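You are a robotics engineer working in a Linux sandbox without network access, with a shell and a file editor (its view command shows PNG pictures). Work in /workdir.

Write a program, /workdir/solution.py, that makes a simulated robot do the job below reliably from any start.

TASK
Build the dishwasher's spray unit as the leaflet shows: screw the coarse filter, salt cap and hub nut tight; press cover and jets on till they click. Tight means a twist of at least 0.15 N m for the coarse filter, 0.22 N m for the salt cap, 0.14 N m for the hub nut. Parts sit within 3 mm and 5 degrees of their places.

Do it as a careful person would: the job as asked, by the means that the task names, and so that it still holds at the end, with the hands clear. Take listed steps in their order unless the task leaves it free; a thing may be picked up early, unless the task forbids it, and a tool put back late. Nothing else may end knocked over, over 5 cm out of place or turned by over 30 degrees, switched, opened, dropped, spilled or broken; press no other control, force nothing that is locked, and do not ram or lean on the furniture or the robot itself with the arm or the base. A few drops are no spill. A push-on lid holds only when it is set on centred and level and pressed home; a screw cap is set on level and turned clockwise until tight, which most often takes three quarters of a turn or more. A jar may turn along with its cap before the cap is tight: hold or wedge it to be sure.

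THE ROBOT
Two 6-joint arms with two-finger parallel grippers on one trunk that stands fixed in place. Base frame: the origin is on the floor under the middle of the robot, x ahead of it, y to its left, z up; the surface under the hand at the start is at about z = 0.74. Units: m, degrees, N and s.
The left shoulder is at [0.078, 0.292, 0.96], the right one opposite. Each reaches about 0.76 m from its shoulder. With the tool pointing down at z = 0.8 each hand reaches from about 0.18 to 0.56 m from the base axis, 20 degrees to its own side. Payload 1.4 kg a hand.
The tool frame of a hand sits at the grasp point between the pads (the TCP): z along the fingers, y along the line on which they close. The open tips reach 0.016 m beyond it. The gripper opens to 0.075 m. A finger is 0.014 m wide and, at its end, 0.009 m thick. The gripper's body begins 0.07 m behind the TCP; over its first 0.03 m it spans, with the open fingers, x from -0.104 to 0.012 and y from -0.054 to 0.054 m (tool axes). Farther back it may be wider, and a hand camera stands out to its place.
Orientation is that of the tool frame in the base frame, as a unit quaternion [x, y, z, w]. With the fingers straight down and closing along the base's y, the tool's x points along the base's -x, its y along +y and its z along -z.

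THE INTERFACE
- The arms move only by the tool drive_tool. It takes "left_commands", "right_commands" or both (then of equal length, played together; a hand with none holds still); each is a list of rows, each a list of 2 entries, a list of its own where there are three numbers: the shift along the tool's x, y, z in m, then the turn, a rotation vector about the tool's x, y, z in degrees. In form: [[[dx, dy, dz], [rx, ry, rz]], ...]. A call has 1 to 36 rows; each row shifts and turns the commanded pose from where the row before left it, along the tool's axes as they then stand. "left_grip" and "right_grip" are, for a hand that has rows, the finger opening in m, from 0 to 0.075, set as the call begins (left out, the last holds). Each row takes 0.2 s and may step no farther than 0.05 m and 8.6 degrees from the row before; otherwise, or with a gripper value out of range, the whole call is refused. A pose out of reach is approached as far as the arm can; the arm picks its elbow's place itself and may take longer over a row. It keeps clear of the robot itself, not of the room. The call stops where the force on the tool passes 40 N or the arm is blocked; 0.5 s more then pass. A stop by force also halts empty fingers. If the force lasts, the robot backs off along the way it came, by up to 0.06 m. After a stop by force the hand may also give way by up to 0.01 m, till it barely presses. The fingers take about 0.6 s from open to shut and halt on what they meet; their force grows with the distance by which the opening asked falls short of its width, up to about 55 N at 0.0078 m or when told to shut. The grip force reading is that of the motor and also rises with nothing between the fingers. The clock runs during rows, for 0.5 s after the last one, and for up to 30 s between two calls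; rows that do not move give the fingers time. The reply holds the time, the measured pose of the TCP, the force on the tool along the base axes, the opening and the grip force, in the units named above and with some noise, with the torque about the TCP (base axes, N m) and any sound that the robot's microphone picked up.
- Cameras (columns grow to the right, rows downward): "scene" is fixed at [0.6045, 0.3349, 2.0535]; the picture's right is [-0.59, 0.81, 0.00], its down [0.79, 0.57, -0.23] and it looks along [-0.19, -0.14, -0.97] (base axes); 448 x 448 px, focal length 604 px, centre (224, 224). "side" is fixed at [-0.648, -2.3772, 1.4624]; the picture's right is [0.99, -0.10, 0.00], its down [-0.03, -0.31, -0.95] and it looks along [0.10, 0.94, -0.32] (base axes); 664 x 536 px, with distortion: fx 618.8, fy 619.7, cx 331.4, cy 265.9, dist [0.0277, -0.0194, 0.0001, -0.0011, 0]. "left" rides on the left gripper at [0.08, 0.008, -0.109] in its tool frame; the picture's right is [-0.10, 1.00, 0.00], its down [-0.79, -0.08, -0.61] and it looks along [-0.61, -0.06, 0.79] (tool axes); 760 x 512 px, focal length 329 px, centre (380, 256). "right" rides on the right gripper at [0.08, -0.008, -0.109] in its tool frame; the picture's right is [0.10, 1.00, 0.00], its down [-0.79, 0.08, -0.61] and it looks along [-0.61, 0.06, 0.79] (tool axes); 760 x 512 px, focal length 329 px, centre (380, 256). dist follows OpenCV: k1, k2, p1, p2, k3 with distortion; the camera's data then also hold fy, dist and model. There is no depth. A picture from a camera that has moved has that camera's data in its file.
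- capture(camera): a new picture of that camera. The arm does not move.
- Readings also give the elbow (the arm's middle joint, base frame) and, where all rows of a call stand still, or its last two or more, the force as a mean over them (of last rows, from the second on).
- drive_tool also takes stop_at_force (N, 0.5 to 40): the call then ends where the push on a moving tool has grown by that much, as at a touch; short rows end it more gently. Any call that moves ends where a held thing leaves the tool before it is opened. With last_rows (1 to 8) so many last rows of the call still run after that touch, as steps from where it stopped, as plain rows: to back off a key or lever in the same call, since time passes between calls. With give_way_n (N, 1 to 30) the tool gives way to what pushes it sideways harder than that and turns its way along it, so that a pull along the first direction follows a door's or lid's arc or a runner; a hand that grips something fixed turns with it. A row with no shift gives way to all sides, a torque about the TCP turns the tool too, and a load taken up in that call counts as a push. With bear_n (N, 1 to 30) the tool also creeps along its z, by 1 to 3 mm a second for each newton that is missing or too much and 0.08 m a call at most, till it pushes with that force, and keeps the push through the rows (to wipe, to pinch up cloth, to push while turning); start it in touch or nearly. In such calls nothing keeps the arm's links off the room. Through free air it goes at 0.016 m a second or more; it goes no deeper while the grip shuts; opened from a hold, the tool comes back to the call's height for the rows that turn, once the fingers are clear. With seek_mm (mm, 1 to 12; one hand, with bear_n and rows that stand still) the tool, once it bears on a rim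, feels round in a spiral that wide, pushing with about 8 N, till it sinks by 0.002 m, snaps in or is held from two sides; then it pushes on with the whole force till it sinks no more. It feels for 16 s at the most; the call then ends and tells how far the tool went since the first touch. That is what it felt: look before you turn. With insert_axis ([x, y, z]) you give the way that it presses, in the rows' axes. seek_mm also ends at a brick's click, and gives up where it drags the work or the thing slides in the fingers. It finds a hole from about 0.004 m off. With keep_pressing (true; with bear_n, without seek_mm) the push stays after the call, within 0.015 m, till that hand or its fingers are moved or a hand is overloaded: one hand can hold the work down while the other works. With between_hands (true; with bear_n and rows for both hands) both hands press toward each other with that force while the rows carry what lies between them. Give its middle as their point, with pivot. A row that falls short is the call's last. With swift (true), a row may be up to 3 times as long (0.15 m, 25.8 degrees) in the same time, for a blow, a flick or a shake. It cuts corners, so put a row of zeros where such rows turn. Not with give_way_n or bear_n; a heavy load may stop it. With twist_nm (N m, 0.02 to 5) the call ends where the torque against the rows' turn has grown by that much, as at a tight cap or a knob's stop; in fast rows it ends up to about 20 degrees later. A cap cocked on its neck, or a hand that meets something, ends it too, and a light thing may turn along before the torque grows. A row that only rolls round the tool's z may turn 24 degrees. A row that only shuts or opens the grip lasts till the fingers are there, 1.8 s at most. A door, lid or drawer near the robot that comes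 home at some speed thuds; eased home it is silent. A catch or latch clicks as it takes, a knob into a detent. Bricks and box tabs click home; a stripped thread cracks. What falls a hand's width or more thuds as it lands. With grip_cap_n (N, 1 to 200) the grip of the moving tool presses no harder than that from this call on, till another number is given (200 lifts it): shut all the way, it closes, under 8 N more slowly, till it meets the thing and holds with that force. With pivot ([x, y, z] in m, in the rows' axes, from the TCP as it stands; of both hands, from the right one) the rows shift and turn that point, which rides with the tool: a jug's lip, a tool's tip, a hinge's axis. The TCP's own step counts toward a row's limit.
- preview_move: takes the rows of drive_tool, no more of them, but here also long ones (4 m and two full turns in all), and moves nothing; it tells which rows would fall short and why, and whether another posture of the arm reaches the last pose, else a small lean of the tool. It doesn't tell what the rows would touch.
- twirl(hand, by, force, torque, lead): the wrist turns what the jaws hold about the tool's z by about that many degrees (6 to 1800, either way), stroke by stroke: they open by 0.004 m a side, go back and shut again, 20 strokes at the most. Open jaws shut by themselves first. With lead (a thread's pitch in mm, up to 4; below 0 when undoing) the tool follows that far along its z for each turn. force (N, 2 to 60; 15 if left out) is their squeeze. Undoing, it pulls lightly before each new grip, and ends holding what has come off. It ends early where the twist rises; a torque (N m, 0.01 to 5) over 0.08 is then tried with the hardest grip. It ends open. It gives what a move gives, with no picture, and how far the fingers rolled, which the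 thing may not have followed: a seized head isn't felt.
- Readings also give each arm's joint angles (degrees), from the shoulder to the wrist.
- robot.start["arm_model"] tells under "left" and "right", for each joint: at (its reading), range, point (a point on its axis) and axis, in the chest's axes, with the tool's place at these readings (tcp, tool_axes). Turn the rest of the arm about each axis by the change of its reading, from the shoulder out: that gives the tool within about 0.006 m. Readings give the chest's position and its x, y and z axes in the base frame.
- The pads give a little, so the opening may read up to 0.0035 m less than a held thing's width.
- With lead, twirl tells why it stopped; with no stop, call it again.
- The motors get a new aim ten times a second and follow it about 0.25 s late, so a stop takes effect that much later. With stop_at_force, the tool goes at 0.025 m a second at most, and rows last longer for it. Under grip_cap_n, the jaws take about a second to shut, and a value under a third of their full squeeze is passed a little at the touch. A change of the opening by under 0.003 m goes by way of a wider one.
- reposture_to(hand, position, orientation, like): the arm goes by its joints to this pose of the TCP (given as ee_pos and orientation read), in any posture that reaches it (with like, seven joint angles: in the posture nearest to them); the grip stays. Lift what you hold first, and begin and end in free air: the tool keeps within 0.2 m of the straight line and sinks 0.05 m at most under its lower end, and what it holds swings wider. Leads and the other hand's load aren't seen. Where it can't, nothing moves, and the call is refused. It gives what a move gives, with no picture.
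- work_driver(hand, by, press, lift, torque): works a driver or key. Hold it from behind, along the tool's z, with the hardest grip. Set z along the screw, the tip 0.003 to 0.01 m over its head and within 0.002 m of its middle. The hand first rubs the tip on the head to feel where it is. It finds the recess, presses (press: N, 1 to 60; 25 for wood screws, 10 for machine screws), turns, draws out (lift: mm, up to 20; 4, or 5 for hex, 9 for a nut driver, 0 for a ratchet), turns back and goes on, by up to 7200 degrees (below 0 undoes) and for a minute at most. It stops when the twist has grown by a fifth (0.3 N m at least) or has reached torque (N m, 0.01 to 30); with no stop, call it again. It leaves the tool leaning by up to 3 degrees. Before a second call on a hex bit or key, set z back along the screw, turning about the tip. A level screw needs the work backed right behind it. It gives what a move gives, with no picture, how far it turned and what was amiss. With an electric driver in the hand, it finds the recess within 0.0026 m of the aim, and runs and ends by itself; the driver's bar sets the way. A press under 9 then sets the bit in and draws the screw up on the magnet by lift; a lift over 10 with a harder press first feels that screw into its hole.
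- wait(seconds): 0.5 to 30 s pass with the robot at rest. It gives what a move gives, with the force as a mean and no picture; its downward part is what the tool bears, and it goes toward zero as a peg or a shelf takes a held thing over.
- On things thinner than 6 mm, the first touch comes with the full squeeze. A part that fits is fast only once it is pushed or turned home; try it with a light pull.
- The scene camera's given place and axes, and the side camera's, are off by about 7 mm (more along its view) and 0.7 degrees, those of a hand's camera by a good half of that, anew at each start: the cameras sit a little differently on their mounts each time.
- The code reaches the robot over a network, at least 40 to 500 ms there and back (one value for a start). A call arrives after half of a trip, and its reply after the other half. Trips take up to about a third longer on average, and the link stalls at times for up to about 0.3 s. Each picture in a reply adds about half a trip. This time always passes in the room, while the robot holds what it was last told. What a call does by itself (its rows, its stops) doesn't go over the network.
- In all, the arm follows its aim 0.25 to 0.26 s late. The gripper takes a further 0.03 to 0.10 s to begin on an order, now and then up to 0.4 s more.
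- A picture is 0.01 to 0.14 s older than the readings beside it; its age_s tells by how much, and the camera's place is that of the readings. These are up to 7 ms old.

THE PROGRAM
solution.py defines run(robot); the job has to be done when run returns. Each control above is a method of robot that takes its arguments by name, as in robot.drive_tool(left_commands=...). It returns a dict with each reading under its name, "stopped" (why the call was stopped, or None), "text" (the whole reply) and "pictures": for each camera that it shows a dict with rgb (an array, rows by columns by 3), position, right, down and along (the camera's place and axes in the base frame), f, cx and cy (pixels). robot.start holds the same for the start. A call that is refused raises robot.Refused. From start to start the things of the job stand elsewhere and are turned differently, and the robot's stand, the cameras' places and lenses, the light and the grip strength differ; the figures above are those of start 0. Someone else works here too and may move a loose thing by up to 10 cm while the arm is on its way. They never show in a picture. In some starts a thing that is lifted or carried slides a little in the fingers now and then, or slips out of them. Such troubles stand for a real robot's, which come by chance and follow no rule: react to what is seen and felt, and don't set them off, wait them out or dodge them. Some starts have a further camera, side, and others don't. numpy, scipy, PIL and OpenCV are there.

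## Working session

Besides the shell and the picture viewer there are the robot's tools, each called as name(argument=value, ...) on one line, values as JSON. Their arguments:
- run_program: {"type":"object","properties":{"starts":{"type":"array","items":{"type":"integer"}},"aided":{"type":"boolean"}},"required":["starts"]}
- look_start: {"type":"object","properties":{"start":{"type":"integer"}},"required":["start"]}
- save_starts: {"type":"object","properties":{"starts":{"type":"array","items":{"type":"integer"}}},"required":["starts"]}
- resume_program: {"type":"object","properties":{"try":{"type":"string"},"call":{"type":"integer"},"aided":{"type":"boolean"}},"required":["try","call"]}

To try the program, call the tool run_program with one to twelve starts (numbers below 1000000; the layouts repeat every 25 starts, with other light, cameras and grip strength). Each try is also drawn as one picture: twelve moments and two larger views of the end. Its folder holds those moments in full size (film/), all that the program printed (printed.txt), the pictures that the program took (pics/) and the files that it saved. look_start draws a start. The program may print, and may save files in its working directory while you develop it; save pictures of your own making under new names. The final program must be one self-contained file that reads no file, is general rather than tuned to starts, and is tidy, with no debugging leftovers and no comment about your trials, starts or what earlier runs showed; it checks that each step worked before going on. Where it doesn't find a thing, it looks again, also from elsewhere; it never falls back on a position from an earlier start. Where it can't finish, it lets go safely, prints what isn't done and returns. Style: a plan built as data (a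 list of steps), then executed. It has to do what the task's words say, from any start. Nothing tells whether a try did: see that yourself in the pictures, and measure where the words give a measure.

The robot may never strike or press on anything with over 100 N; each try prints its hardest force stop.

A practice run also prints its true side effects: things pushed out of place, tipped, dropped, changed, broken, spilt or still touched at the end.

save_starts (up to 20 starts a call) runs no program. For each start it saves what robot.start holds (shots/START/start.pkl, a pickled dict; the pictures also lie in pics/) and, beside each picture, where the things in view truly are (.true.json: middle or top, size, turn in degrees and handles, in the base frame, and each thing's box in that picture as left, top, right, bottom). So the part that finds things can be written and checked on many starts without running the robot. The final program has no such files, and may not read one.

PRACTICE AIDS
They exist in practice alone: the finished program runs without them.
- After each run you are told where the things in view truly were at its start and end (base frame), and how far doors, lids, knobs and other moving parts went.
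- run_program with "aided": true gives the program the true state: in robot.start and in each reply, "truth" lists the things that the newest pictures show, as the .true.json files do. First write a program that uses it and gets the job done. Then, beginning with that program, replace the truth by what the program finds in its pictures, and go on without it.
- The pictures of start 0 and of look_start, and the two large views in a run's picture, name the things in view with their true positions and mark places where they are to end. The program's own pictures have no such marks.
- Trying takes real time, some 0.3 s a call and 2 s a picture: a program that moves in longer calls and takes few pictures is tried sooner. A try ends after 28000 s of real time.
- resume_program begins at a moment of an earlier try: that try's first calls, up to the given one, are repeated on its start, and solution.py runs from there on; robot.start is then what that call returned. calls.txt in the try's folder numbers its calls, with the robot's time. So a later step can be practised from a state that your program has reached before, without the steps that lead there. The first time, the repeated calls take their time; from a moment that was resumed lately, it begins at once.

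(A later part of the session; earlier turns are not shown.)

```bash
cd /workdir; cat src/models.py src/vision.py src/world.py
```

```text
# The tub's frame stands on the bench under the post, with y toward the sump. Each part's frame is under its middle.
BENCH = 0.74
NECK, SUMP, DRAIN = (0, -0.078), (0, 0.095), (-0.036, 0.040)
BELLY, FLOOR, DECK, RIM, NECK_TOP, SHOULDER, POST_TOP = 0.020, 0.056, 0.075, 0.0815, 0.0935, 0.098, 0.132
PEGS = (0.130, 0.072)


def tub_shape():
    shape, side, near, step, far = Shape(), 0.075, -0.110, -0.050, 0.150
    for s in (1, -1):
        shape.line((s * side, near, DECK), (s * side, step - 0.003, DECK), Z, s * X, 12, cue=DARK)
        shape.line((s * side, step, RIM), (s * side, far, RIM), Z, s * X, 36, cue=DARK, bevel=0.0027)
        shape.line((s * side, near, BELLY), (s * side, near, DECK), -Y, s * X, 6, cue=DARK)
        shape.boxes.append(np.sort([(s * 0.0735, step, BELLY), (s * 0.067, far - 0.0015, RIM - 0.0015)], axis=0))
    shape.line((-side, near, DECK), (side, near, DECK), Z, -Y, 28, cue=DARK)
    shape.line((-side, far, RIM), (side, far, RIM), Z, Y, 28, cue=DARK, bevel=0.0027)
    shape.boxes += [np.array(box) for box in (
        ((-side, near, BELLY), (side, step, DECK)), ((-side, step, BELLY), (side, far, FLOOR)),
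        ((-0.0735, step, BELLY), (0.0735, step + 0.008, RIM - 0.0015)),
        ((-0.0735, far - 0.008, BELLY), (0.0735, far - 0.0015, RIM - 0.0015)))]
    shape.cylinder(0.0201, DECK, NECK_TOP, NECK, bevel=0.0017, cue=LIGHT, foot=False)
    shape.circle((*NECK, NECK_TOP), 0.016, hole=True, crease=True, cue=LIGHT)
    shape.cylinder(0.014, FLOOR, SHOULDER, bevel=0.0015, cue=LIGHT, foot=False, count=32)
    shape.cylinder(0.009, SHOULDER - 0.003, POST_TOP, bevel=0.0007, cue=LIGHT, foot=False, count=32)
    shape.circle((*SUMP, FLOOR), 0.0284, hole=True, crease=True, cue=LIGHT)
    shape.circle((*DRAIN, FLOOR), 0.0095, hole=True, crease=True, cue=LIGHT, count=24)
    return shape


# One finger's outline as its own camera sees it, in the tool's frame with the fingers shut.
FINGER = np.array([(-44.0, 1.65, -28), (-7.8, -0.2, 15), (4.7, 0.1, 16.3), (5.6, 2.6, 16), (5.7, 7.3, -11.3), (6.4, 22.8, -50)]) / 1000


def finger_corners(width, side):
    return (FINGER + (0, width / 2, 0)) * (1, side, 1)


def fingers_shape(width):
    shape = Shape()
    for side in (1, -1):
        corners = finger_corners(width, side)
        for start, end, count in zip(corners, corners[1:], (13, 4, 1, 8, 12)):
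            points = start + np.arange(1, count + 1)[:, None] / (count + 2 if count > 12 else count + 1) * (end - start)
            shape.edge(points, side * unit(end - start), np.zeros(3), np.zeros(3), cue=DARK)
    return shape


def hand_spheres(width):
    """Rows of centre and radius that fill the fingers, the gripper's body, the camera and the wrist."""
    finger = [(x, r, z, r) for z, r, xs in (
        (10.5, 4.5, (-7, -2.5, 2.5)), (3, 4.7, (-17, -7, 2.3)), (-6, 5.5, (-29, -14, 1.5)),
        (-17, 8, (-41, -21, -1)), (-30, 10.5, (-57, -39, -21, -3)), (-46, 12, (-75, -52, -28, -5))) for x in xs]
    edge = [(2.5, y, z, 4) for y, z in ((12, -23), (15.5, -36), (18.5, -47), (21, -58))]
    finger = np.array(finger + edge) + (0, 500 * width, 0, 0)
    body = [(x, y, -74, 17) for x in np.linspace(-91, -1, 5) for y in np.linspace(-41, 41, 4)]
    behind = [(82, -10, -104, 20), (82, 10, -104, 20), (84, 0, -126, 24), (40, 0, -125, 24), (-44, 0, -135, 64), (-44, 0, -195, 60), (-44, 0, -255, 60)]
    return np.vstack([finger, finger * (1, -1, 1, 1), body, behind]) / 1000


TUB = tub_shape()
# What else stands around the tub: its feet and hose, the wall, the next kit, and the leaflet, which leans away.
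FIXTURES = Shape(
    boxes=[((-0.101, -0.102, 0), (0.101, -0.076, 0.007)), ((-0.101, 0.114, 0), (-0.05, 0.141, 0.007)), ((0.05, 0.114, 0), (0.101, 0.141, 0.007)),
           ((0.07, 0.049, 0.024), (0.100, 0.071, 0.046)), ((-0.5, 0.415, 0), (0.6, 0.5, 1)), ((0.008, -0.495, 0), (0.108, -0.425, 0.08)),
           ((-0.2, -0.9, 0), (0.3, -0.475, 0.08)), ((0.125, -0.5, 0), (0.225, -0.43, 0.02))],
    tubes=[(-0.05, -0.41, 0, 0.021, 0, 0.05)])
LEAFLET = Shape(boxes=[((0, -0.22, -0.05), (0.3, 0.27, 0.33))]), pose((0.280, 0, 0), turn(Y, 34.0))
BENCH_EDGE = -0.131   # along x
AREA = (-0.19, -0.46), (0.30, 0.40)
# The robot's trunk in its base frame: a slab, a mast and the feet of both arms.
TRUNK = Shape(boxes=[((-0.08, -0.43, 0.795), (0.1665, 0.43, 0.865))], tubes=[(x, y, 0, 0.055, 0.86, 1.2) for x, y in ((0, 0), (0.06, 0.3), (0.06, -0.3))])


# ---------------------------------------------------------------- pictures

OPPONENT = np.float32([(1 / 3, 1 / 3, 1 / 3), (1, -1, 0), (0.5, 0.5, -1)])


def spread(shift, degrees):
    """A covariance for a pose: shift in mm and turn in degrees, each as one number or one for each axis."""
    return np.diag(np.r_[np.ones(3) * shift / 1000, np.radians(np.ones(3) * degrees)] ** 2 + 1e-12)


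def reframed(covariance, rotation):
    both = np.kron(np.eye(2), rotation)
    return both @ covariance @ both.T


def sample(image, pixels):
    flat = pixels.astype(np.float32).reshape(len(pixels), -1, 2)
    return cv2.remap(image, flat, None, cv2.INTER_LINEAR, borderMode=cv2.BORDER_REPLICATE).reshape(pixels.shape[:-1] + image.shape[2:])


def contrast(step, cue):
    """How well colour steps (inside minus outside) agree with the cues; with no cue, any step counts."""
    return np.where(cue.any(-1), np.sum(step * cue, -1), np.linalg.norm(step * (1, 1.3, 1.3), axis=-1))


def hidden(eye, points, things, margin=0.001):
    """Which points lie behind the things, given as pairs of shape and pose."""
    behind = np.zeros(len(points), bool)
    for shape, at in things:
        behind |= shape.hides(apply(inverse(at), eye), apply(inverse(at), points), margin)
    return behind


@dataclass
class Fit:
    pose: np.ndarray
    information: np.ndarray = None
    share: float = 0.0
    count: int = 0

    def good(self, share=0.6, count=12):
        return self.share >= share and self.count >= count


class Picture:
    """A hand camera's picture, white-balanced on the grey fingers, with that camera's pose and the pixels that they leave free."""

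    def __init__(self, shot, camera, mount, width):
        self.f, self.centre, self.camera = shot["f"], np.array([shot["cx"], shot["cy"]]) - 0.5, mount
        hand = np.zeros(shot["rgb"].shape[:2], np.uint8)
        for side in (1, -1):
            beyond = np.array([(0.006, 0.026, -0.060), (0.006, 0.026, -0.085), (-0.06, 0.002, -0.085), (-0.06, 0.002, -0.04)])
            corners = np.vstack([finger_corners(width, side), (beyond + (0, width / 2, 0)) * (1, side, 1)])
            cv2.fillPoly(hand, [np.int32(self.project(corners) + 0.5)], 1)
        grey = np.median(shot["rgb"][:380][hand[:380] > 0], 0) + 1
        self.rgb = shot["rgb"].astype(np.float32) * np.float32(grey.mean() / grey)
        self.colour = self.rgb @ OPPONENT.T
        rail = self.project([(0.006, -0.07, -0.058), (0.006, 0.07, -0.058), (0.006, 0.07, -0.1), (0.006, -0.07, -0.1)])
        cv2.fillPoly(hand, [np.int32(rail)], 1)
        self.free = cv2.dilate(hand, np.ones((7, 7), np.uint8)) == 0
        self.free[:2] = self.free[430:] = self.free[:, :2] = self.free[:, -2:] = False
        self.camera = camera

    def project(self, points):
        local = apply(inverse(self.camera), points)
        return local[..., :2] / np.maximum(local[..., 2:], 0.005) * self.f + self.centre

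    def shows(self, pixels):
        whole = np.clip(pixels + 0.5, 0, np.array(self.free.shape[::-1]) - 1).astype(int)
        return self.free[whole[..., 1], whole[..., 0]]

    def screens(self, shape, at, others):
        """Those of the other things that may stand between the camera and this one."""
        def cone(shape, at):
            ray = apply(at, shape.bounds.mean(0)) - self.camera[:3, 3]
            sine = np.linalg.norm(np.ptp(shape.bounds, axis=0)) / 2 / np.linalg.norm(ray)
            return unit(ray), np.arcsin(sine) if sine < 1 else np.pi
        ray, half = cone(shape, at)
        return [other for other in others if np.arccos(min(1, cone(*other)[0] @ ray)) < half + cone(*other)[1] + 0.05]

    def edges(self, shape, at, others=(), masked=True):
        """The shape's edge points that should show: their indices, places, pixels and outward normals in the picture."""
        eye = apply(inverse(at), self.camera[:3, 3])
        local, out, seen = shape.outline(eye)
        seen &= ~shape.hides(eye, local + 0.0008 * out + 0.002 * unit(eye - local))
        points = apply(at, local)
        pixels = self.project(points)
        if masked:
            seen &= self.shows(pixels)
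        seen[seen] = ~hidden(self.camera[:3, 3], points[seen], others)
        index = np.flatnonzero(seen)
        along = unit(self.project(apply(at, local[index] + 1e-4 * shape.edges[index, 3:6])) - pixels[index])
        normals = along[:, ::-1] * (-1, 1)
        outward = self.project(apply(at, local[index] + 1e-4 * out[index])) - pixels[index]
        return index, points[index], pixels[index], normals * np.sign(np.sum(normals * outward, 1, keepdims=True))

    def probe(self, pixels, normals, offsets):
        """The colours across each edge point at these offsets, averaged a little along the edge."""
        along = normals[:, ::-1] * (-1, 1)
        line = pixels[:, None] + offsets[:, None] * normals[:, None]
        return sum(sample(self.colour, line + step * along[:, None]) for step in (-1.2, 0, 1.2)) / 3

    def sweep(self, shape, at, reach, others=(), masked=True):
        """Slides the shape's outline over the picture, up to reach pixels: the best score and its shift."""
        index, _, pixels, normals = self.edges(shape, at, others, masked)
        if len(index) < 8:
            return 0.0, np.zeros(2)
        keep = slice(None, None, 1 + len(index) // 110)
        pixels, normals, cues = pixels[keep], normals[keep], shape.edges[index[keep], 14:]
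        steps = np.linspace(-reach, reach, 2 * min(15, int(reach / 1.5 + 0.99)) + 1)
        shifts = np.stack(np.meshgrid(steps, steps), -1).reshape(-1, 2)
        gap = max(1.8, reach / 15)
        moved = pixels[:, None] + shifts
        step = sample(self.colour, moved - gap * normals[:, None]) - sample(self.colour, moved + gap * normals[:, None])
        strength = np.maximum(contrast(step, cues[:, None]), 0)
        score = np.mean(strength / (strength + 25) * (self.shows(moved) if masked else 1), 0)
        best = np.argmax(score * (1 - 0.1 * np.sum(shifts ** 2, 1) / max(reach, 1) ** 2))
        return score[best], shifts[best]

    def fit(self, shape, start, covariance, others=(), reach=0.0, masked=True, guess=None):
        """The pose near start (known to within covariance) at which the shape's edges lie on the picture's."""
        at, stiffness, bias = start if guess is None else guess, np.linalg.inv(covariance), 0.0
        prior = np.block([[stiffness, np.zeros((6, 1))], [np.zeros((1, 6)), 1 / 0.25 ** 2]])
        others = self.screens(shape, at, others)
        shift = self.sweep(shape, at, reach, others, masked)[1] if reach else np.zeros(2)
        for span in (7, 5, 4, 3, 2.5, 2, 2) if reach else (4, 3, 2.5, 2, 2):
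            index, points, pixels, normals = self.edges(shape, at, others, masked)
            if len(index) < 6:
                return Fit(start)
            offsets = np.arange(-span - 1.5, span + 1.6, 0.5)
            colours = self.probe(pixels + shift, normals, offsets)
            strength = contrast(colours[:, :-4] - colours[:, 4:], shape.edges[index, None, 14:])
            before, middle, after = strength[:, :-2], strength[:, 1:-1], strength[:, 2:]
            peaks = np.where((middle >= before) & (middle > after), np.maximum(middle, 0), 0)
            best = np.arange(len(index)), np.argmax(np.sqrt(peaks) * np.exp(-(offsets[3:-3] / span) ** 2), 1)
            fine = 0.25 * (before[best] - after[best]) / (before[best] - 2 * middle[best] + after[best] - 1e-6)
            gaps = offsets[3:-3][best[1]] + np.clip(fine, -0.25, 0.25) + normals @ shift - bias
            clear = np.clip((peaks[best] - 4) / 16, 0, 1)

            local = apply(inverse(self.camera), points)
            slope = np.c_[normals, -np.sum(normals * local[:, :2], 1) / local[:, 2]] * self.f / local[:, 2:] @ self.camera[:3, :3].T
            jacobian = np.c_[slope, np.cross(points - at[:3, 3], slope), np.ones(len(index))]
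            misses, error = gaps - normals @ shift, np.r_[difference(at, start), bias]
            for _ in range(3):
                weights = clear / (1 + (misses / (0.35 * span)) ** 2) ** 2 / 0.7 ** 2
                normal = jacobian.T @ (weights[:, None] * jacobian)
                step = np.linalg.solve(normal + prior, jacobian.T @ (weights * gaps) - prior @ error)
                misses = gaps - jacobian @ step
            at, bias, shift = nudged(at, step[:6]), bias + step[6], np.zeros(2)
        hits = (np.abs(misses) < 1.0) & (clear > 0.15)
        information = normal[:6, :6] - np.outer(normal[:6, 6], normal[:6, 6]) / (normal[6, 6] + prior[6, 6])
        return Fit(at, information, hits.mean(), int(hits.sum()))

    def plan(self, height, low, high, cell, others=(), steep=0.45):
        """This picture's colours as seen from straight above on a level plane, where they are valid, and their places."""
        xs, ys = (np.arange(a, b, cell) for a, b in zip(low, high))
        points = np.stack([*np.meshgrid(xs, ys, indexing="ij"), np.full((len(xs), len(ys)), height)], -1)
        pixels = self.project(points)
        valid = self.shows(pixels) & (unit(self.camera[:3, 3] - points)[..., 2] > steep)
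        valid[valid] = ~hidden(self.camera[:3, 3], points[valid], others)
        return sample(cv2.blur(self.colour, (2, 2)), pixels + 0.5), valid, points


def ring_mean(image, valid, inner, outer, cell):
    """The mean of a plan view over a ring around each cell, and the share of that ring that is valid."""
    size = int(outer / cell + 1)
    radius = np.hypot(*np.mgrid[-size:size + 1, -size:size + 1]) * cell
    kernel = np.float32(np.clip((outer - radius) / cell + 0.5, 0, 1) * (np.clip((radius - inner) / cell + 0.5, 0, 1) if inner else 1))
    total, share = (cv2.filter2D(np.float32(a), -1, kernel / kernel.sum(), borderType=cv2.BORDER_CONSTANT) for a in (image * valid, valid))
    return total / np.maximum(share, 0.05), share


def peaks_of(score, least, apart, most):
    """The cells of the highest peaks of a score, apart cells from each other."""
    score, found = score.copy(), []
    while len(found) < most and score.max() > least:
        i, j = np.unravel_index(np.argmax(score), score.shape)
        found.append((i, j))
        score[max(0, i - apart):i + apart + 1, max(0, j - apart):j + apart + 1] = least
    return found


def find_tub(picture):
    """Looks for the salt neck, a light ring with dark inside and around it, and turns the tub's outline about it."""
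    cell, fits = 0.002, []
    colour, valid, points = picture.plan(NECK_TOP, (-0.3, -0.7), (0.4, 0.7), cell)
    light = np.log(colour[..., 0] + 10)
    (inside, _), (ring, seen), (around, _) = (ring_mean(light, valid, *band, cell) for band in ((0, 0.012), (0.016, 0.020), (0.025, 0.031)))
    for i, j in peaks_of((ring - np.maximum(inside, around)) * (seen > 0.6), 0.12, 10, 3):
        starts = [pose(points[i, j] - turn(Z, angle) @ (*NECK, NECK_TOP), turn(Z, angle)) for angle in range(-80, 81, 4)]
        scores = np.array([[picture.sweep(TUB, at, 9)[0] * len(picture.edges(TUB, at)[0]) ** 0.5] for at in starts])
        for k, _ in peaks_of(scores, 0, 1, 3):
            fit = picture.fit(TUB, starts[k], spread(10, 3), reach=10)
            fits.append(picture.fit(TUB, starts[k], spread(10, 3), reach=4, guess=fit.pose))
            if fits[-1].good(0.86, 150):
                return fits[-1]
    return Fit(pose())


def find_fingers(picture, width, depths):
    """Where the tool lies in a picture whose camera stands at its supposed mount."""
    shape, view = fingers_shape(width), picture.camera[:3, 2]
    starts = sorted((pose(depth * view) for depth in depths), key=lambda at: -picture.sweep(shape, at, 30, masked=False)[0])
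    fits = [picture.fit(shape, pose(), spread(4, 0.3), reach=30, masked=False, guess=start) for start in starts[:3]]
    fits = [picture.fit(shape, pose(), spread(4, 0.3), reach=4, masked=False, guess=fit.pose) for fit in fits]
    return max(fits, key=lambda fit: fit.count)


def likeness(colour, paint):
    """From 0 to 1, how well the colours of a plan view match a paint. White must also outshine its surroundings."""
    light = colour[..., 0]
    match = np.clip(1.6 - np.linalg.norm(colour[..., 1:] / (3 * light[..., None] + 10) - paint[:2], axis=-1) / paint[2], 0, 1)
    if paint is WHITE_PAINT:
        match *= np.clip(5 * light / (cv2.medianBlur(np.uint8(np.minimum(light, 255)), 35) + 1.0) - 5.1, 0, 1)
    return match


@lru_cache(maxsize=None)
def stencil(kind, angle, cell):
    """A filter that weighs a part's top view against a band around it."""
    size = int(kind.radius / cell) + 6
    grid = np.stack([*np.mgrid[-size:size + 1, -size:size + 1] * cell, np.zeros((2 * size + 1,) * 2)], -1)
    inside = np.uint8(kind.shape.hides(100 * Z, grid.reshape(-1, 3) @ turn(Z, angle)).reshape(grid.shape[:2]))
    away = cv2.distanceTransform(1 - inside, cv2.DIST_L2, 3)
    band = (away > 1.5) & (away < 5)
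    return np.float32(inside / inside.sum() - band / band.sum())


def candidates(picture, kind, level, area, others):
    """The poses within an area, standing at that level, at which the picture has a patch of a part's colour and form."""
    cell = 0.002 if kind.radius < 0.05 else 0.004
    colour, valid, points = picture.plan(level + kind.face, *area, cell, others)
    match = np.float32((likeness(colour, kind.paint) - 0.5) * valid)
    angles = np.arange(0, kind.period or 1, 5 if kind.radius > 0.12 else 10)
    scores = np.array([cv2.filter2D(match, -1, stencil(kind, angle, cell), borderType=cv2.BORDER_CONSTANT) for angle in angles])
    for i, j in peaks_of(scores.max(0), 0.33, int(kind.radius / cell), 4):
        starts = [pose(points[i, j] - kind.face * Z, turn(Z, angle)) for angle in angles[scores[:, i, j] > 0.9 * scores[:, i, j].max()]]
        near = picture.screens(kind.shape, starts[0], others)
        yield max(starts, key=lambda at: picture.sweep(kind.shape, at, 4, near)[0]) if kind.period else starts[0]


def painted(picture, kind, at, others):
    """Whether a part's visible top has its colour; a white one must be lighter than the ground on all sides."""
    reach = np.ones(2) * max(kind.radius, 0.036)
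    colour, valid, points = picture.plan(at[2, 3] + kind.face, at[:2, 3] - reach, at[:2, 3] + reach, 0.002, others, 0.2)
    match, colour, points = likeness(colour, kind.paint)[valid], colour[valid], apply(inverse(at), points[valid]) * (1, 1, 0)
    top = kind.shape.hides(100 * Z, points, -0.001)
    if not top.any() or match[top].mean() < 0.5:
        return False
    if kind.paint is WHITE_PAINT:
        band, sector = np.abs(np.hypot(*points.T[:2]) - kind.radius - 0.005) < 0.003, angle_about(Z, X, points) // 45
        return all(np.median(colour[band & (sector == k), 0]) < 0.93 * np.median(colour[top, 0]) for k in np.unique(sector[band]))
    return True


# ---------------------------------------------------------------- what stands where

@dataclass(eq=False)
class Part:
    kind: Kind
    pose: np.ndarray = None   # in the tub's frame; None while it is not known
    loose: bool = True        # False once it is in a hand or mounted
    shunned: tuple = ()       # poses of the tool in which taking it has failed


class Scene:
    """The parts' places as the pictures so far have shown them."""

    def __init__(self, trunk):
        self.fixed = [(TUB, pose()), (FIXTURES, pose()), LEAFLET, (TRUNK, trunk)]
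        self.parts = [Part(kind) for kind in KINDS.values() for _ in range(2 if "jet" in kind.name else 1)]
        self.rest = self.named("washer rest")[0]

    def named(self, name):
        return [part for part in self.parts if part.kind.name == name]

    def things(self, *but):
        return self.fixed + [(part.kind.shape, part.pose) for part in self.parts if part.pose is not None and part not in but]

    def level(self, kind, at):
        """The height at which a part would stand there: on the bench, or for a ring on the rest's bar."""
        if kind.face > 0.007 or kind.period:
            return 0.0
        return REST_TOP * (self.rest.pose is None or np.all(np.abs(apply(inverse(self.rest.pose), at[:3, 3])[:2]) < (0.062, 0.014)))

    def recognise(self, picture, part, at, flattest=0.5):
        """The part's pose if the picture shows it at about that one, and whether the place was in plain view."""
        kind, others = part.kind, picture.screens(part.kind.shape, at, self.things(part))
        whole = len(picture.edges(kind.shape, at, masked=False)[0])
        shown = len(picture.edges(kind.shape, at, others)[0]) / max(whole, 1)
        steep = unit(picture.camera[:3, 3] - at[:3, 3])[2]
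        if shown < 0.55 or steep < flattest:
            return None, False
        doubt = spread((8, 8, 1.5 * (kind.radius > 0.05)), (0, 0, 8 * bool(kind.period)))
        fit = picture.fit(kind.shape, at, doubt, others, reach=9)
        if kind.period:
            fit = picture.fit(kind.shape, at, doubt, others, reach=3, guess=fit.pose)
        if fit.good(0.64, 0.45 * whole) and (painted(picture, kind, fit.pose, others) or part.pose is not None and fit.share > 0.82):
            return fit.pose, True
        return None, shown > 0.8 and steep > 0.6

    def free(self, part, at):
        """Whether the part could stand there without being inside a fixture or a larger thing."""
        core, smaller = apply(at, part.kind.spheres[:, :3]), [p for p in self.parts[self.parts.index(part):] if p.kind is not part.kind]
        return all(np.mean(shape.distance(apply(inverse(there), core)) < 0) < 0.25 for shape, there in self.things(part, *smaller))

    def update(self, picture):
        """Follows the loose parts that a picture shows and searches it for missing ones. Returns those it saw."""
        seen = []
        for part in (part for part in self.parts if part.loose):
            found = None
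            if part.pose is not None:
                part.pose[2, 3] = self.level(part.kind, part.pose)
                found, plain = self.recognise(picture, part, part.pose)
                if plain or not self.free(part, part.pose):
                    part.pose = found
            if part.pose is None:
                part.pose = found = self.search(picture, part)
            if found is not None:
                seen.append(part)
        return seen

    def search(self, picture, part):
        for level in {self.level(part.kind, self.rest.pose), 0.0} if self.rest.pose is not None else {self.level(part.kind, pose())}:
            for at in candidates(picture, part.kind, level, AREA, self.fixed[:1]):
                if self.level(part.kind, at) == level and self.free(part, at):
                    found = self.recognise(picture, part, at)[0]
                    if found is not None and self.free(part, found):
                        return found
        return None
```

```bash
cd /workdir; cat src/planner.py src/job.py src/main.py src/devhooks.py
```

```text
# ---------------------------------------------------------------- choosing poses and ways

TIP = 0.016         # from the grasp point to the fingertips
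HOVER = 0.07        # from where a part is looked at before it is gripped
YAWS = pose(rotation=turn(Z, np.arange(0.0, 360, 6)))
TILTS = (0, 7, -7, 11, 14, -14, 18, 21, -21, 25, 29, 34, 39, 43)
SKIM = 0.009        # the height at which a cup is drawn over the bench and the tub's feet
NEVER = 1e3         # the cost of what cannot be done


class Failure(Exception):
    """A step, or an attempt at it, cannot go on."""


def attitude(yaw, tilt):
    """The tool pointing down, leaning toward its camera by tilt."""
    return turn(Z, np.asarray(yaw, float)) @ turn(-Y, np.asarray(tilt, float)) @ DOWN


def hold_for(grip, yaw, tilt, roll=0.0):
    """The tool's pose in a part's frame: its fingertips at the grip's height, and their pads across the part's middle."""
    rotation = attitude(0, tilt)
    lowest = min((rotation @ (x, 0, TIP))[2] for x in (-0.007, 0.007))
    pad = rotation @ (0, 0, TIP - 0.005)
    return pose((*grip.xy, grip.height), turn(Z, float(yaw)) @ turn(X, float(roll))) @ pose((-pad[0], 0, -lowest), rotation)


def gaps(tools, spheres, things, ground=0.0):
    """For each pose of the tool, how far each of its spheres stays from the bench and the things, up to 0.04 m."""
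    centres, radii = np.ascontiguousarray(apply(tools, spheres[:, :3]).reshape(-1, 3).T), np.tile(spheres[:, 3], len(tools))
    nearest = np.minimum(centres[2] - ground, radii + 0.04)
    for shape, at in things:
        local = at[:3, :3].T @ centres - (at[:3, 3] @ at[:3, :3])[:, None]
        near = np.maximum(shape.bounds[0, :, None] - local, local - shape.bounds[1, :, None]).max(0) < nearest
        if near.any():
            nearest[near] = np.minimum(nearest[near], shape.distance(local[:, near].T))
    return (nearest - radii).reshape(len(tools), len(spheres))


def strain(arm, tools):
    """The cost of tool poses for the joints: it grows toward their limits and toward a straight elbow."""
    joints = arm.aim(tools)
    slack = arm.chain.slack(joints)
    return np.where(slack > 1, 4 / np.maximum(slack, 1) + np.maximum(50 - joints[..., 2], 0) / 15 + np.abs(joints[..., 5]) / 400, NEVER)


def cost_of(arm, ways, width, things):
    """The cost of short ways of the hand, given as (choices, poses along the way, 4, 4)."""
    spheres = hand_spheres(width)
    costs, room = np.zeros(len(ways)), np.full((len(ways), len(spheres)), 0.04)
    for tools in np.swapaxes(ways, 0, 1):
        left = costs < NEVER
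        if left.any():
            costs[left] = np.maximum(costs[left], strain(arm, tools[left]))
            left = costs < NEVER
            room[left] = np.minimum(room[left], gaps(tools[left], spheres, things))
            costs[room.min(1) < -0.0005] = NEVER
    tightest = room[:, spheres[:, 2] < -0.015].min(1)
    return costs + np.sum(np.clip(1 - room / 0.012, 0, 2) ** 3, 1) + 12 * np.clip(1 - tightest / 0.007, 0, 2) ** 2


def screened(camera, kind, at, things):
    """The share of a part's outline that the things hide from a camera."""
    local, _, seen = kind.shape.outline(apply(inverse(at), camera[:3, 3]))
    return hidden(camera[:3, 3], apply(at, local[seen][::3]), things).mean()


def pick_costs(arm, kind, places, grip, hold, things):
    """The cost of gripping a part at each of these places, coming along the fingers with the part in view."""
    tools = places @ hold
    ways = [tools @ pose(-back * Z) for back in (0, 0.015, 0.04, HOVER)] + [shifted(tools, 0.02 * Z)]
    costs = cost_of(arm, np.stack(ways, 1), grip.opening, things)
    for k in np.flatnonzero(costs < min(costs.min() + 3, NEVER)):
        costs[k] += 3 * screened(ways[3][k] @ arm.mount(), kind, places[k], things[:1])
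    return costs


def place_costs(arm, places, grip, hold, rise, things, swing=0):
    """The cost of bringing a held part down on each of these places from that height, turning it and letting it go."""
    ways = [shifted(places @ hold, up * Z) for up in np.linspace(0, rise, 3)]
    ways += [places @ pose(rotation=turn(Z, -angle)) @ hold for angle in np.linspace(0, swing, int(np.ceil(abs(swing) / 33)) + 1)[1:]]
    return cost_of(arm, np.stack(ways, 1), grip.opening, things)


def route(arm, goal, spheres, things, pace):
    """Joints that lead up, across and down to a pose, clear of the things and above any that may have been moved."""
    start, ways = arm.tool, []
    allowed = min(0.012, gaps(np.array([start, goal]), spheres, things).min()) - 0.003
    ground = 0.05 if np.linalg.norm(difference(goal, start) * (1, 1, 0, 0.1, 0.1, 0.1)) > 0.03 else -1
    for height in np.arange(min(start[2, 3], goal[2, 3]), 0.36, 0.025):
        above, beyond = (shifted(T, max(0, height - T[2, 3]) * Z) for T in (start, goal))
        legs = arm.line(start, above, pace), arm.line(beyond, goal, pace)
        for via in [], [pose(beyond[:3, 3], above[:3, :3])], [pose(above[:3, 3], beyond[:3, :3])]:
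            stops = [above, *via, beyond]
            across = np.vstack([arm.sweep(a, b, pace) for a, b in zip(stops, stops[1:])])
            path = np.vstack([legs[0], across, legs[1]])
            needed = gaps(arm.true(path), spheres, things).min() - allowed
            wished = gaps(arm.true(across), spheres, things, ground).min() - 0.02 if ground > 0 else 0
            if min(needed, wished) >= 0:
                return path
            ways.append((3 * min(needed, 0) + min(wished, 0) - 0.02 * height, needed, path))
    _, needed, path = max(ways, key=lambda way: way[0])
    if needed < -0.012:
        raise Failure("no free way for the " + arm.hand + " hand")
    return path


def sidestep(arm, hand, load, things):
    """The level shift after which a part that was just gripped can rise freely, as from under the tub's edge."""
    shifts = np.array([0 * X] + [far * turn(Z, angle) @ X for far in (0.008, 0.016, 0.03, 0.045) for angle in range(0, 360, 30)])
    costs = []
    for shift in shifts:
        along = gaps(shifted(arm.tool, np.linspace(0, 1, 4)[:, None] * shift + 0.003 * Z), np.vstack([hand, load]), things, -1).min(1)
        rising = shifted(arm.tool, shift + np.arange(0.012, 0.1, 0.012)[:, None] * Z)
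        room = gaps(rising, np.vstack([hand, load]), things, -1).min()
        costs.append(np.linalg.norm(shift) + 6 * max(0, 0.006 - room) + 6 * max(0, min(along[0], 0.004) - along.min())
                     + 0.1 * (not arm.reaches(rising[0])))
    return shifts[np.argmin(costs)]


def viewpoints(arm, cells, things):
    """Poses from which a hand can look over the bench, and which cells each of them shows well."""
    x, y, yaw, tilt = (g.ravel() for g in np.meshgrid(np.arange(-0.15, 0.25, 0.06), np.arange(-0.35, 0.36, 0.07), np.arange(0, 360, 30), (0, 15, 30)))
    tools = pose(np.c_[x, y, np.full(len(x), 0.17)], attitude(yaw, tilt))
    tools = tools[arm.chain.slack(arm.aim(tools)) > 5]
    tools = tools[gaps(tools, hand_spheres(OPEN), things).min(1) > 0.025]
    return tools, np.array([in_view(tool @ arm.mount(), cells, things) for tool in tools])


def in_view(camera, cells, things):
    """Which cells a hand's camera sees steeply, from near by and clear of its fingers."""
    local = apply(inverse(camera), cells)
    across, down = (local[:, :2] / np.maximum(local[:, 2:], 0.01)).T
    far = np.linalg.norm(local, axis=1)
    shown = (np.abs(across) < 1.0) & (-0.7 < down) & (down < -0.12) & (far < 0.45) & (camera[2, 3] > 0.68 * far)
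    shown[shown] = ~hidden(camera[:3, 3], cells[shown], things, 0.004)
    return shown


# ---------------------------------------------------------------- looking

class Workplace:
    """The two arms, what they know of themselves and of the bench, and their moves through free air."""

    def __init__(self, robot):
        self.robot, self.arms = robot, [Arm(robot, hand) for hand in ("left", "right")]
        self.calibration = Calibration(self.arms)
        self.scene = Scene(inverse(self.calibration.tub))
        self.cells = np.stack(np.meshgrid(*(np.arange(a + 0.05, b - 0.02, 0.015) for a, b in zip(*AREA)), 0.008), -1).reshape(-1, 3)
        self.views = {}

    def obstacles(self, arm, *but):
        other = self.arms[arm.side > 0]
        return self.scene.things(*but) + [(Shape([((-0.11, -0.06, -0.3), (0.1, 0.06, 0.02))]), other.tool)]

    def load(self, arm):
        """The spheres of what the hand holds, in the tool's frame."""
        if arm.part is None:
            return np.zeros((0, 4))
        return np.c_[apply(inverse(arm.hold), arm.part.kind.spheres[:, :3]), arm.part.kind.spheres[:, 3]]

    def travel(self, arm, goal, width=OPEN):
        """Brings a hand to a pose in free air, after the other one has made room."""
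        self.park(self.arms[arm.side > 0])
        arm.parked = False
        self.fly(arm, goal, width)

    def park(self, arm):
        if not arm.parked:
            goals = inverse(self.calibration.tub) @ pose([(0.24, arm.side * y, 1.03) for y in (0.365, 0.33, 0.295, 0.26)], attitude(arm.side * 20, 0))
            self.fly(arm, goals[np.argmax(np.minimum(gaps(goals, hand_spheres(OPEN), self.scene.fixed).min(1), 0.015))], OPEN)
            arm.parked = True

    def fly(self, arm, goal, width):
        spheres = np.vstack([hand_spheres(arm.width if arm.part else width), self.load(arm)])
        path = route(arm, goal, spheres, self.obstacles(arm), 0.03 if arm.part else 0.04)
        if arm.follow(path, None if arm.part else width):
            raise Failure(f"the {arm.hand} hand was stopped on its way: {arm.reply['stopped']}")
        arm.settle(goal, 0.003, 2)

    def picture(self, arm, shot, joints=None):
        return Picture(shot, arm.true(arm.joints if joints is None else joints) @ arm.mount(), arm.mount(), arm.width)

    def look(self, arm):
        """Takes a picture and learns from the fingers and the tub in it how the arm truly stands."""
        shot, calibration = arm.capture(), self.calibration
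        if arm.width > OPEN - 0.003:
            picture = Picture(shot, arm.mount(), arm.mount(), arm.width)
            if calibration.seen(arm, False):
                fit = picture.fit(fingers_shape(arm.width), pose(), spread(2, 0.3), reach=4, masked=False)
            else:
                fit = find_fingers(picture, arm.width, np.arange(-0.012, 0.013, 0.002))
            if fit.good(0.7):
                calibration.add(arm, picture.camera, fit, False)
                if calibration.seen(arm, False) == 1:
                    calibration.solve()
        picture, known = self.picture(arm, shot), calibration.seen(arm, True)
        others = self.scene.things()[3:] + ([(arm.part.kind.shape, arm.tool @ inverse(arm.hold))] if arm.part else [])
        doubt = spread(12, 3) if known < 3 else spread(4, 0.8)
        fit = picture.fit(TUB, pose(), doubt, others, reach=(45, 25, 20, 10)[min(known, 3)])
        fit = picture.fit(TUB, pose(), doubt, others, reach=4, guess=fit.pose)
        if not known and not fit.good(0.86, 150):
            fit = find_tub(picture)
        note("look", arm.hand, "tub %.2f %d" % (fit.share, fit.count), mm(fit.pose))
        if fit.good(0.84, 70):
            calibration.add(arm, picture.camera, fit, True)
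            calibration.solve()
            self.scene.fixed[3] = TRUNK, inverse(calibration.tub)
        return shot

    def facing(self, arm, target, distance, yaws, part=None):
        """A free pose in reach from which the hand's camera looks down on a point, and on a part there, if there is one."""
        rotations = attitude(*(g.ravel() for g in np.meshgrid(yaws, (0, 10, 20, 30, 40))))
        tools = pose(target - distance * rotations[:, :, 2], rotations)
        costs = strain(arm, tools) - 10 * unit((tools @ arm.mount())[:, :3, 3] - target)[:, 2]
        costs += NEVER * (gaps(tools, hand_spheres(OPEN), self.scene.things()).min(1) < 0.025)
        for k in np.flatnonzero(costs < NEVER / 2) if part else ():
            costs[k] += 30 * screened(tools[k] @ arm.mount(), part.kind, part.pose, self.scene.things(part))
        return tools[np.argmin(costs)] if costs.min() < NEVER / 2 else None

    def calibrate(self):
        """Finds the tub, and has each hand look at it from several sides."""
        for arm in self.arms:
            if arm.tool[2, 3] < 0.25:
                arm.go(shifted(arm.tool, (0.26 - arm.tool[2, 3]) * Z), 0.03)
            self.look(arm)
        for y in 0, -0.2, 0.2, -0.1, 0.1:
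            if not any(self.calibration.seen(arm, True) for arm in self.arms):
                arm = self.arms[y <= 0]
                self.travel(arm, self.facing(arm, np.array([0, y, 0.06]), 0.22, range(0, 360, 15)))
                self.look(arm)
        shots, target = [], np.array([0, -0.02, 0.08])
        for arm in self.arms:
            for k, (yaw, distance) in enumerate(((-60, 0.15), (60, 0.15), (0, 0.11), (-30, 0.18), (30, 0.18), (0, 0.2))):
                goal = self.facing(arm, target, distance, [yaw + angle_about(Z, X, target - apply(arm.stand, arm.chain.points[0]))])
                if goal is not None and (k < 3 or self.calibration.seen(arm, True) < 3):
                    self.travel(arm, goal)
                    shots.append((arm, self.look(arm), arm.joints))
            if self.calibration.seen(arm, True) < 2:
                raise Failure(f"the {arm.hand} hand's camera does not find the tub")
        return [self.picture(*shot) for shot in shots]

    def survey(self, wanted, pictures=()):
        """Looks over the bench, each time where most is still unseen, till the wanted parts are all found."""
        solid = self.scene.fixed[:1] + self.scene.fixed[3:]
        for arm in self.arms:
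            if arm not in self.views:
                self.views[arm] = viewpoints(arm, self.cells, self.scene.fixed)
        unseen, used = np.ones(len(self.cells)), {arm: np.zeros(len(self.views[arm][0]), bool) for arm in self.arms}
        for picture in pictures:
            self.scene.update(picture)
            unseen[in_view(picture.camera, self.cells, solid)] *= 0.2
        for _ in range(24):
            if all(part.pose is not None for part in wanted):
                return
            gains = {arm: (self.views[arm][1] @ unseen) * ~used[arm] * (0.6 if arm.parked else 1) for arm in self.arms}
            arm = max(self.arms, key=lambda arm: gains[arm].max())
            best = np.argmax(gains[arm])
            used[arm][best] = True
            unseen[self.views[arm][1][best]] *= 0.1
            self.travel(arm, self.views[arm][0][best])
            self.scene.update(self.picture(arm, self.look(arm)))
            note("survey", arm.hand, [part.kind.name for part in wanted if part.pose is None])


def run(robot):
    job, open_steps = Job(robot), list(PLAN)
    try:
        job.survey(job.scene.parts, job.calibrate())
        while open_steps:
            job.do(open_steps[0])
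            del open_steps[0]
        print("The spray unit is built.")
    except (Failure, robot.Refused) as trouble:
        print(f"Gave up at '{open_steps[0]}': {trouble}.")
        print("Not done:", ", ".join(str(step) for step in open_steps if step.part or step is PLAN[-1]))
    job.withdraw()


# ---------------------------------------------------------------- development only
import os, pickle, time
np.set_printoptions(precision=2, suppress=True, linewidth=200)
_dev = {"calls": 0, "out": None, "t": 0}
def note(*a):
    if _dev["out"] is None: _dev["out"] = open("notes.txt", "w")
    _dev["out"].write(f"[{_dev['calls']} {_dev['t']:.0f}s] " + " ".join(map(str, a)) + "\n"); _dev["out"].flush()
def mm(T, B=None):
    return np.round(difference(T, pose() if B is None else B) * ([1000] * 3 + [57.3] * 3), 1)
class Counting:
    def __init__(self, robot, start): self._r, self.start, self.Refused = robot, start, robot.Refused
    def __getattr__(self, name):
        def call(**k):
            _dev["calls"] += 1
            r = getattr(self._r, name)(**k); _dev["t"] = r.get("time_s", _dev["t"]); _dev["last"] = r
            if r.get("stopped") and "as much as" not in r["stopped"] and "amount asked" not in r["stopped"]: note("STOP", r["stopped"])
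            return r
        return call
def checkpoint(w, tag):
    st = dict(start=w.robot.start, calls=_dev["calls"], tag=tag, place=w.calibration.place, parts=[{k: v for k, v in vars(p).items() if k != "kind"} for p in w.scene.parts],
              arms=[dict(errors=a.errors, leaning=a.leaning, mount_offsets=a.mount_offsets, hold=a.hold, parked=a.parked, grip=vars(a.grip) if hasattr(a,"grip") else None) for a in w.arms],
              held=[w.scene.parts.index(a.part) if a.part else None for a in w.arms], sightings=[w.calibration.sightings[a] for a in w.arms])
    st["start"] = {k: ({n: {q: u for q, u in p.items() if q != "rgb"} for n, p in v.items()} if k == "pictures" else v) for k, v in st["start"].items()}
    pickle.dump(st, open(f"state_{_dev['calls']:04d}.pkl", "wb")); note("checkpoint", tag)
def begin(robot, cls):
    """-> workplace, tag of the checkpoint resumed from (None for a fresh start)"""
    if robot.start["time_s"] < 0.01: return cls(Counting(robot, robot.start)), None
    st = pickle.load(open(open("/workdir/tmp/resume.txt").read().strip(), "rb")); _dev["calls"] = st["calls"]
    w = cls(Counting(robot, st["start"])); w.calibration.place = st["place"]; w.scene.fixed[3] = TRUNK, inverse(w.calibration.tub)
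    for p, d in zip(w.scene.parts, st["parts"]): vars(p).update(d)
    for a, d, h, s in zip(w.arms, st["arms"], st["held"], st["sightings"]):
        vars(a).update(d); a.grip = d.get("grip") and Grip(**d["grip"]); a.calibrate(a.errors, w.calibration.tub); a.part = None if h is None else w.scene.parts[h]; w.calibration.sightings[a] = s
    r = w.robot.wait(seconds=0.5)
    for a in w.arms: a.read(r)
    return w, st["tag"]
def snap(name, picture, items, z=2, box=(180, 60, 580, 380)):
    im = cv2.resize(np.clip(picture.rgb[:, :, ::-1], 0, 255).astype('uint8'), None, fx=z, fy=z, interpolation=cv2.INTER_CUBIC)
    for k, (shape, at) in enumerate(items):
        for u in picture.edges(shape, at, [o for o in items if o[1] is not at])[2]: cv2.circle(im, np.int32(((u + .5) * z - .5) * 16), 12, [(0, 255, 0), (255, 0, 255), (0, 255, 255)][k % 3], -1, cv2.LINE_AA, 4)
    cv2.imwrite(f"v{_dev['calls']:04d}_{name}.jpg", im[box[1] * z:box[3] * z, box[0] * z:box[2] * z], [1, 90])
def said(r):
    return [l[:150] for l in r["text"].splitlines() if not l.startswith(("left", "right", "chest", "time_s", "head pan"))]
_look = Workplace.look
def _logged(self, arm, *a, **k):
    shot = _look(self, arm, *a, **k)
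    pickle.dump(dict(shot={n: v for n, v in shot.items() if n != "rgb"}, camera=arm.tool @ arm.mount(), mount=arm.mount(), width=arm.width, tub=self.calibration.tub, hand=arm.hand, errors=[a.errors for a in self.arms], placed=[(MOUNTS.index(s), self.scene.parts.index(p)) for s, p in self.placed.items() if p in self.scene.parts], sum=int(shot["rgb"].sum()),
                     poses=[p.pose for p in self.scene.parts], loose=[p.loose for p in self.scene.parts], held=self.scene.parts.index(arm.part) if arm.part else None, hold=arm.hold), open(f"look_{_dev['calls']:04d}.pkl", "wb"))
    return shot
Workplace.look = _logged
```

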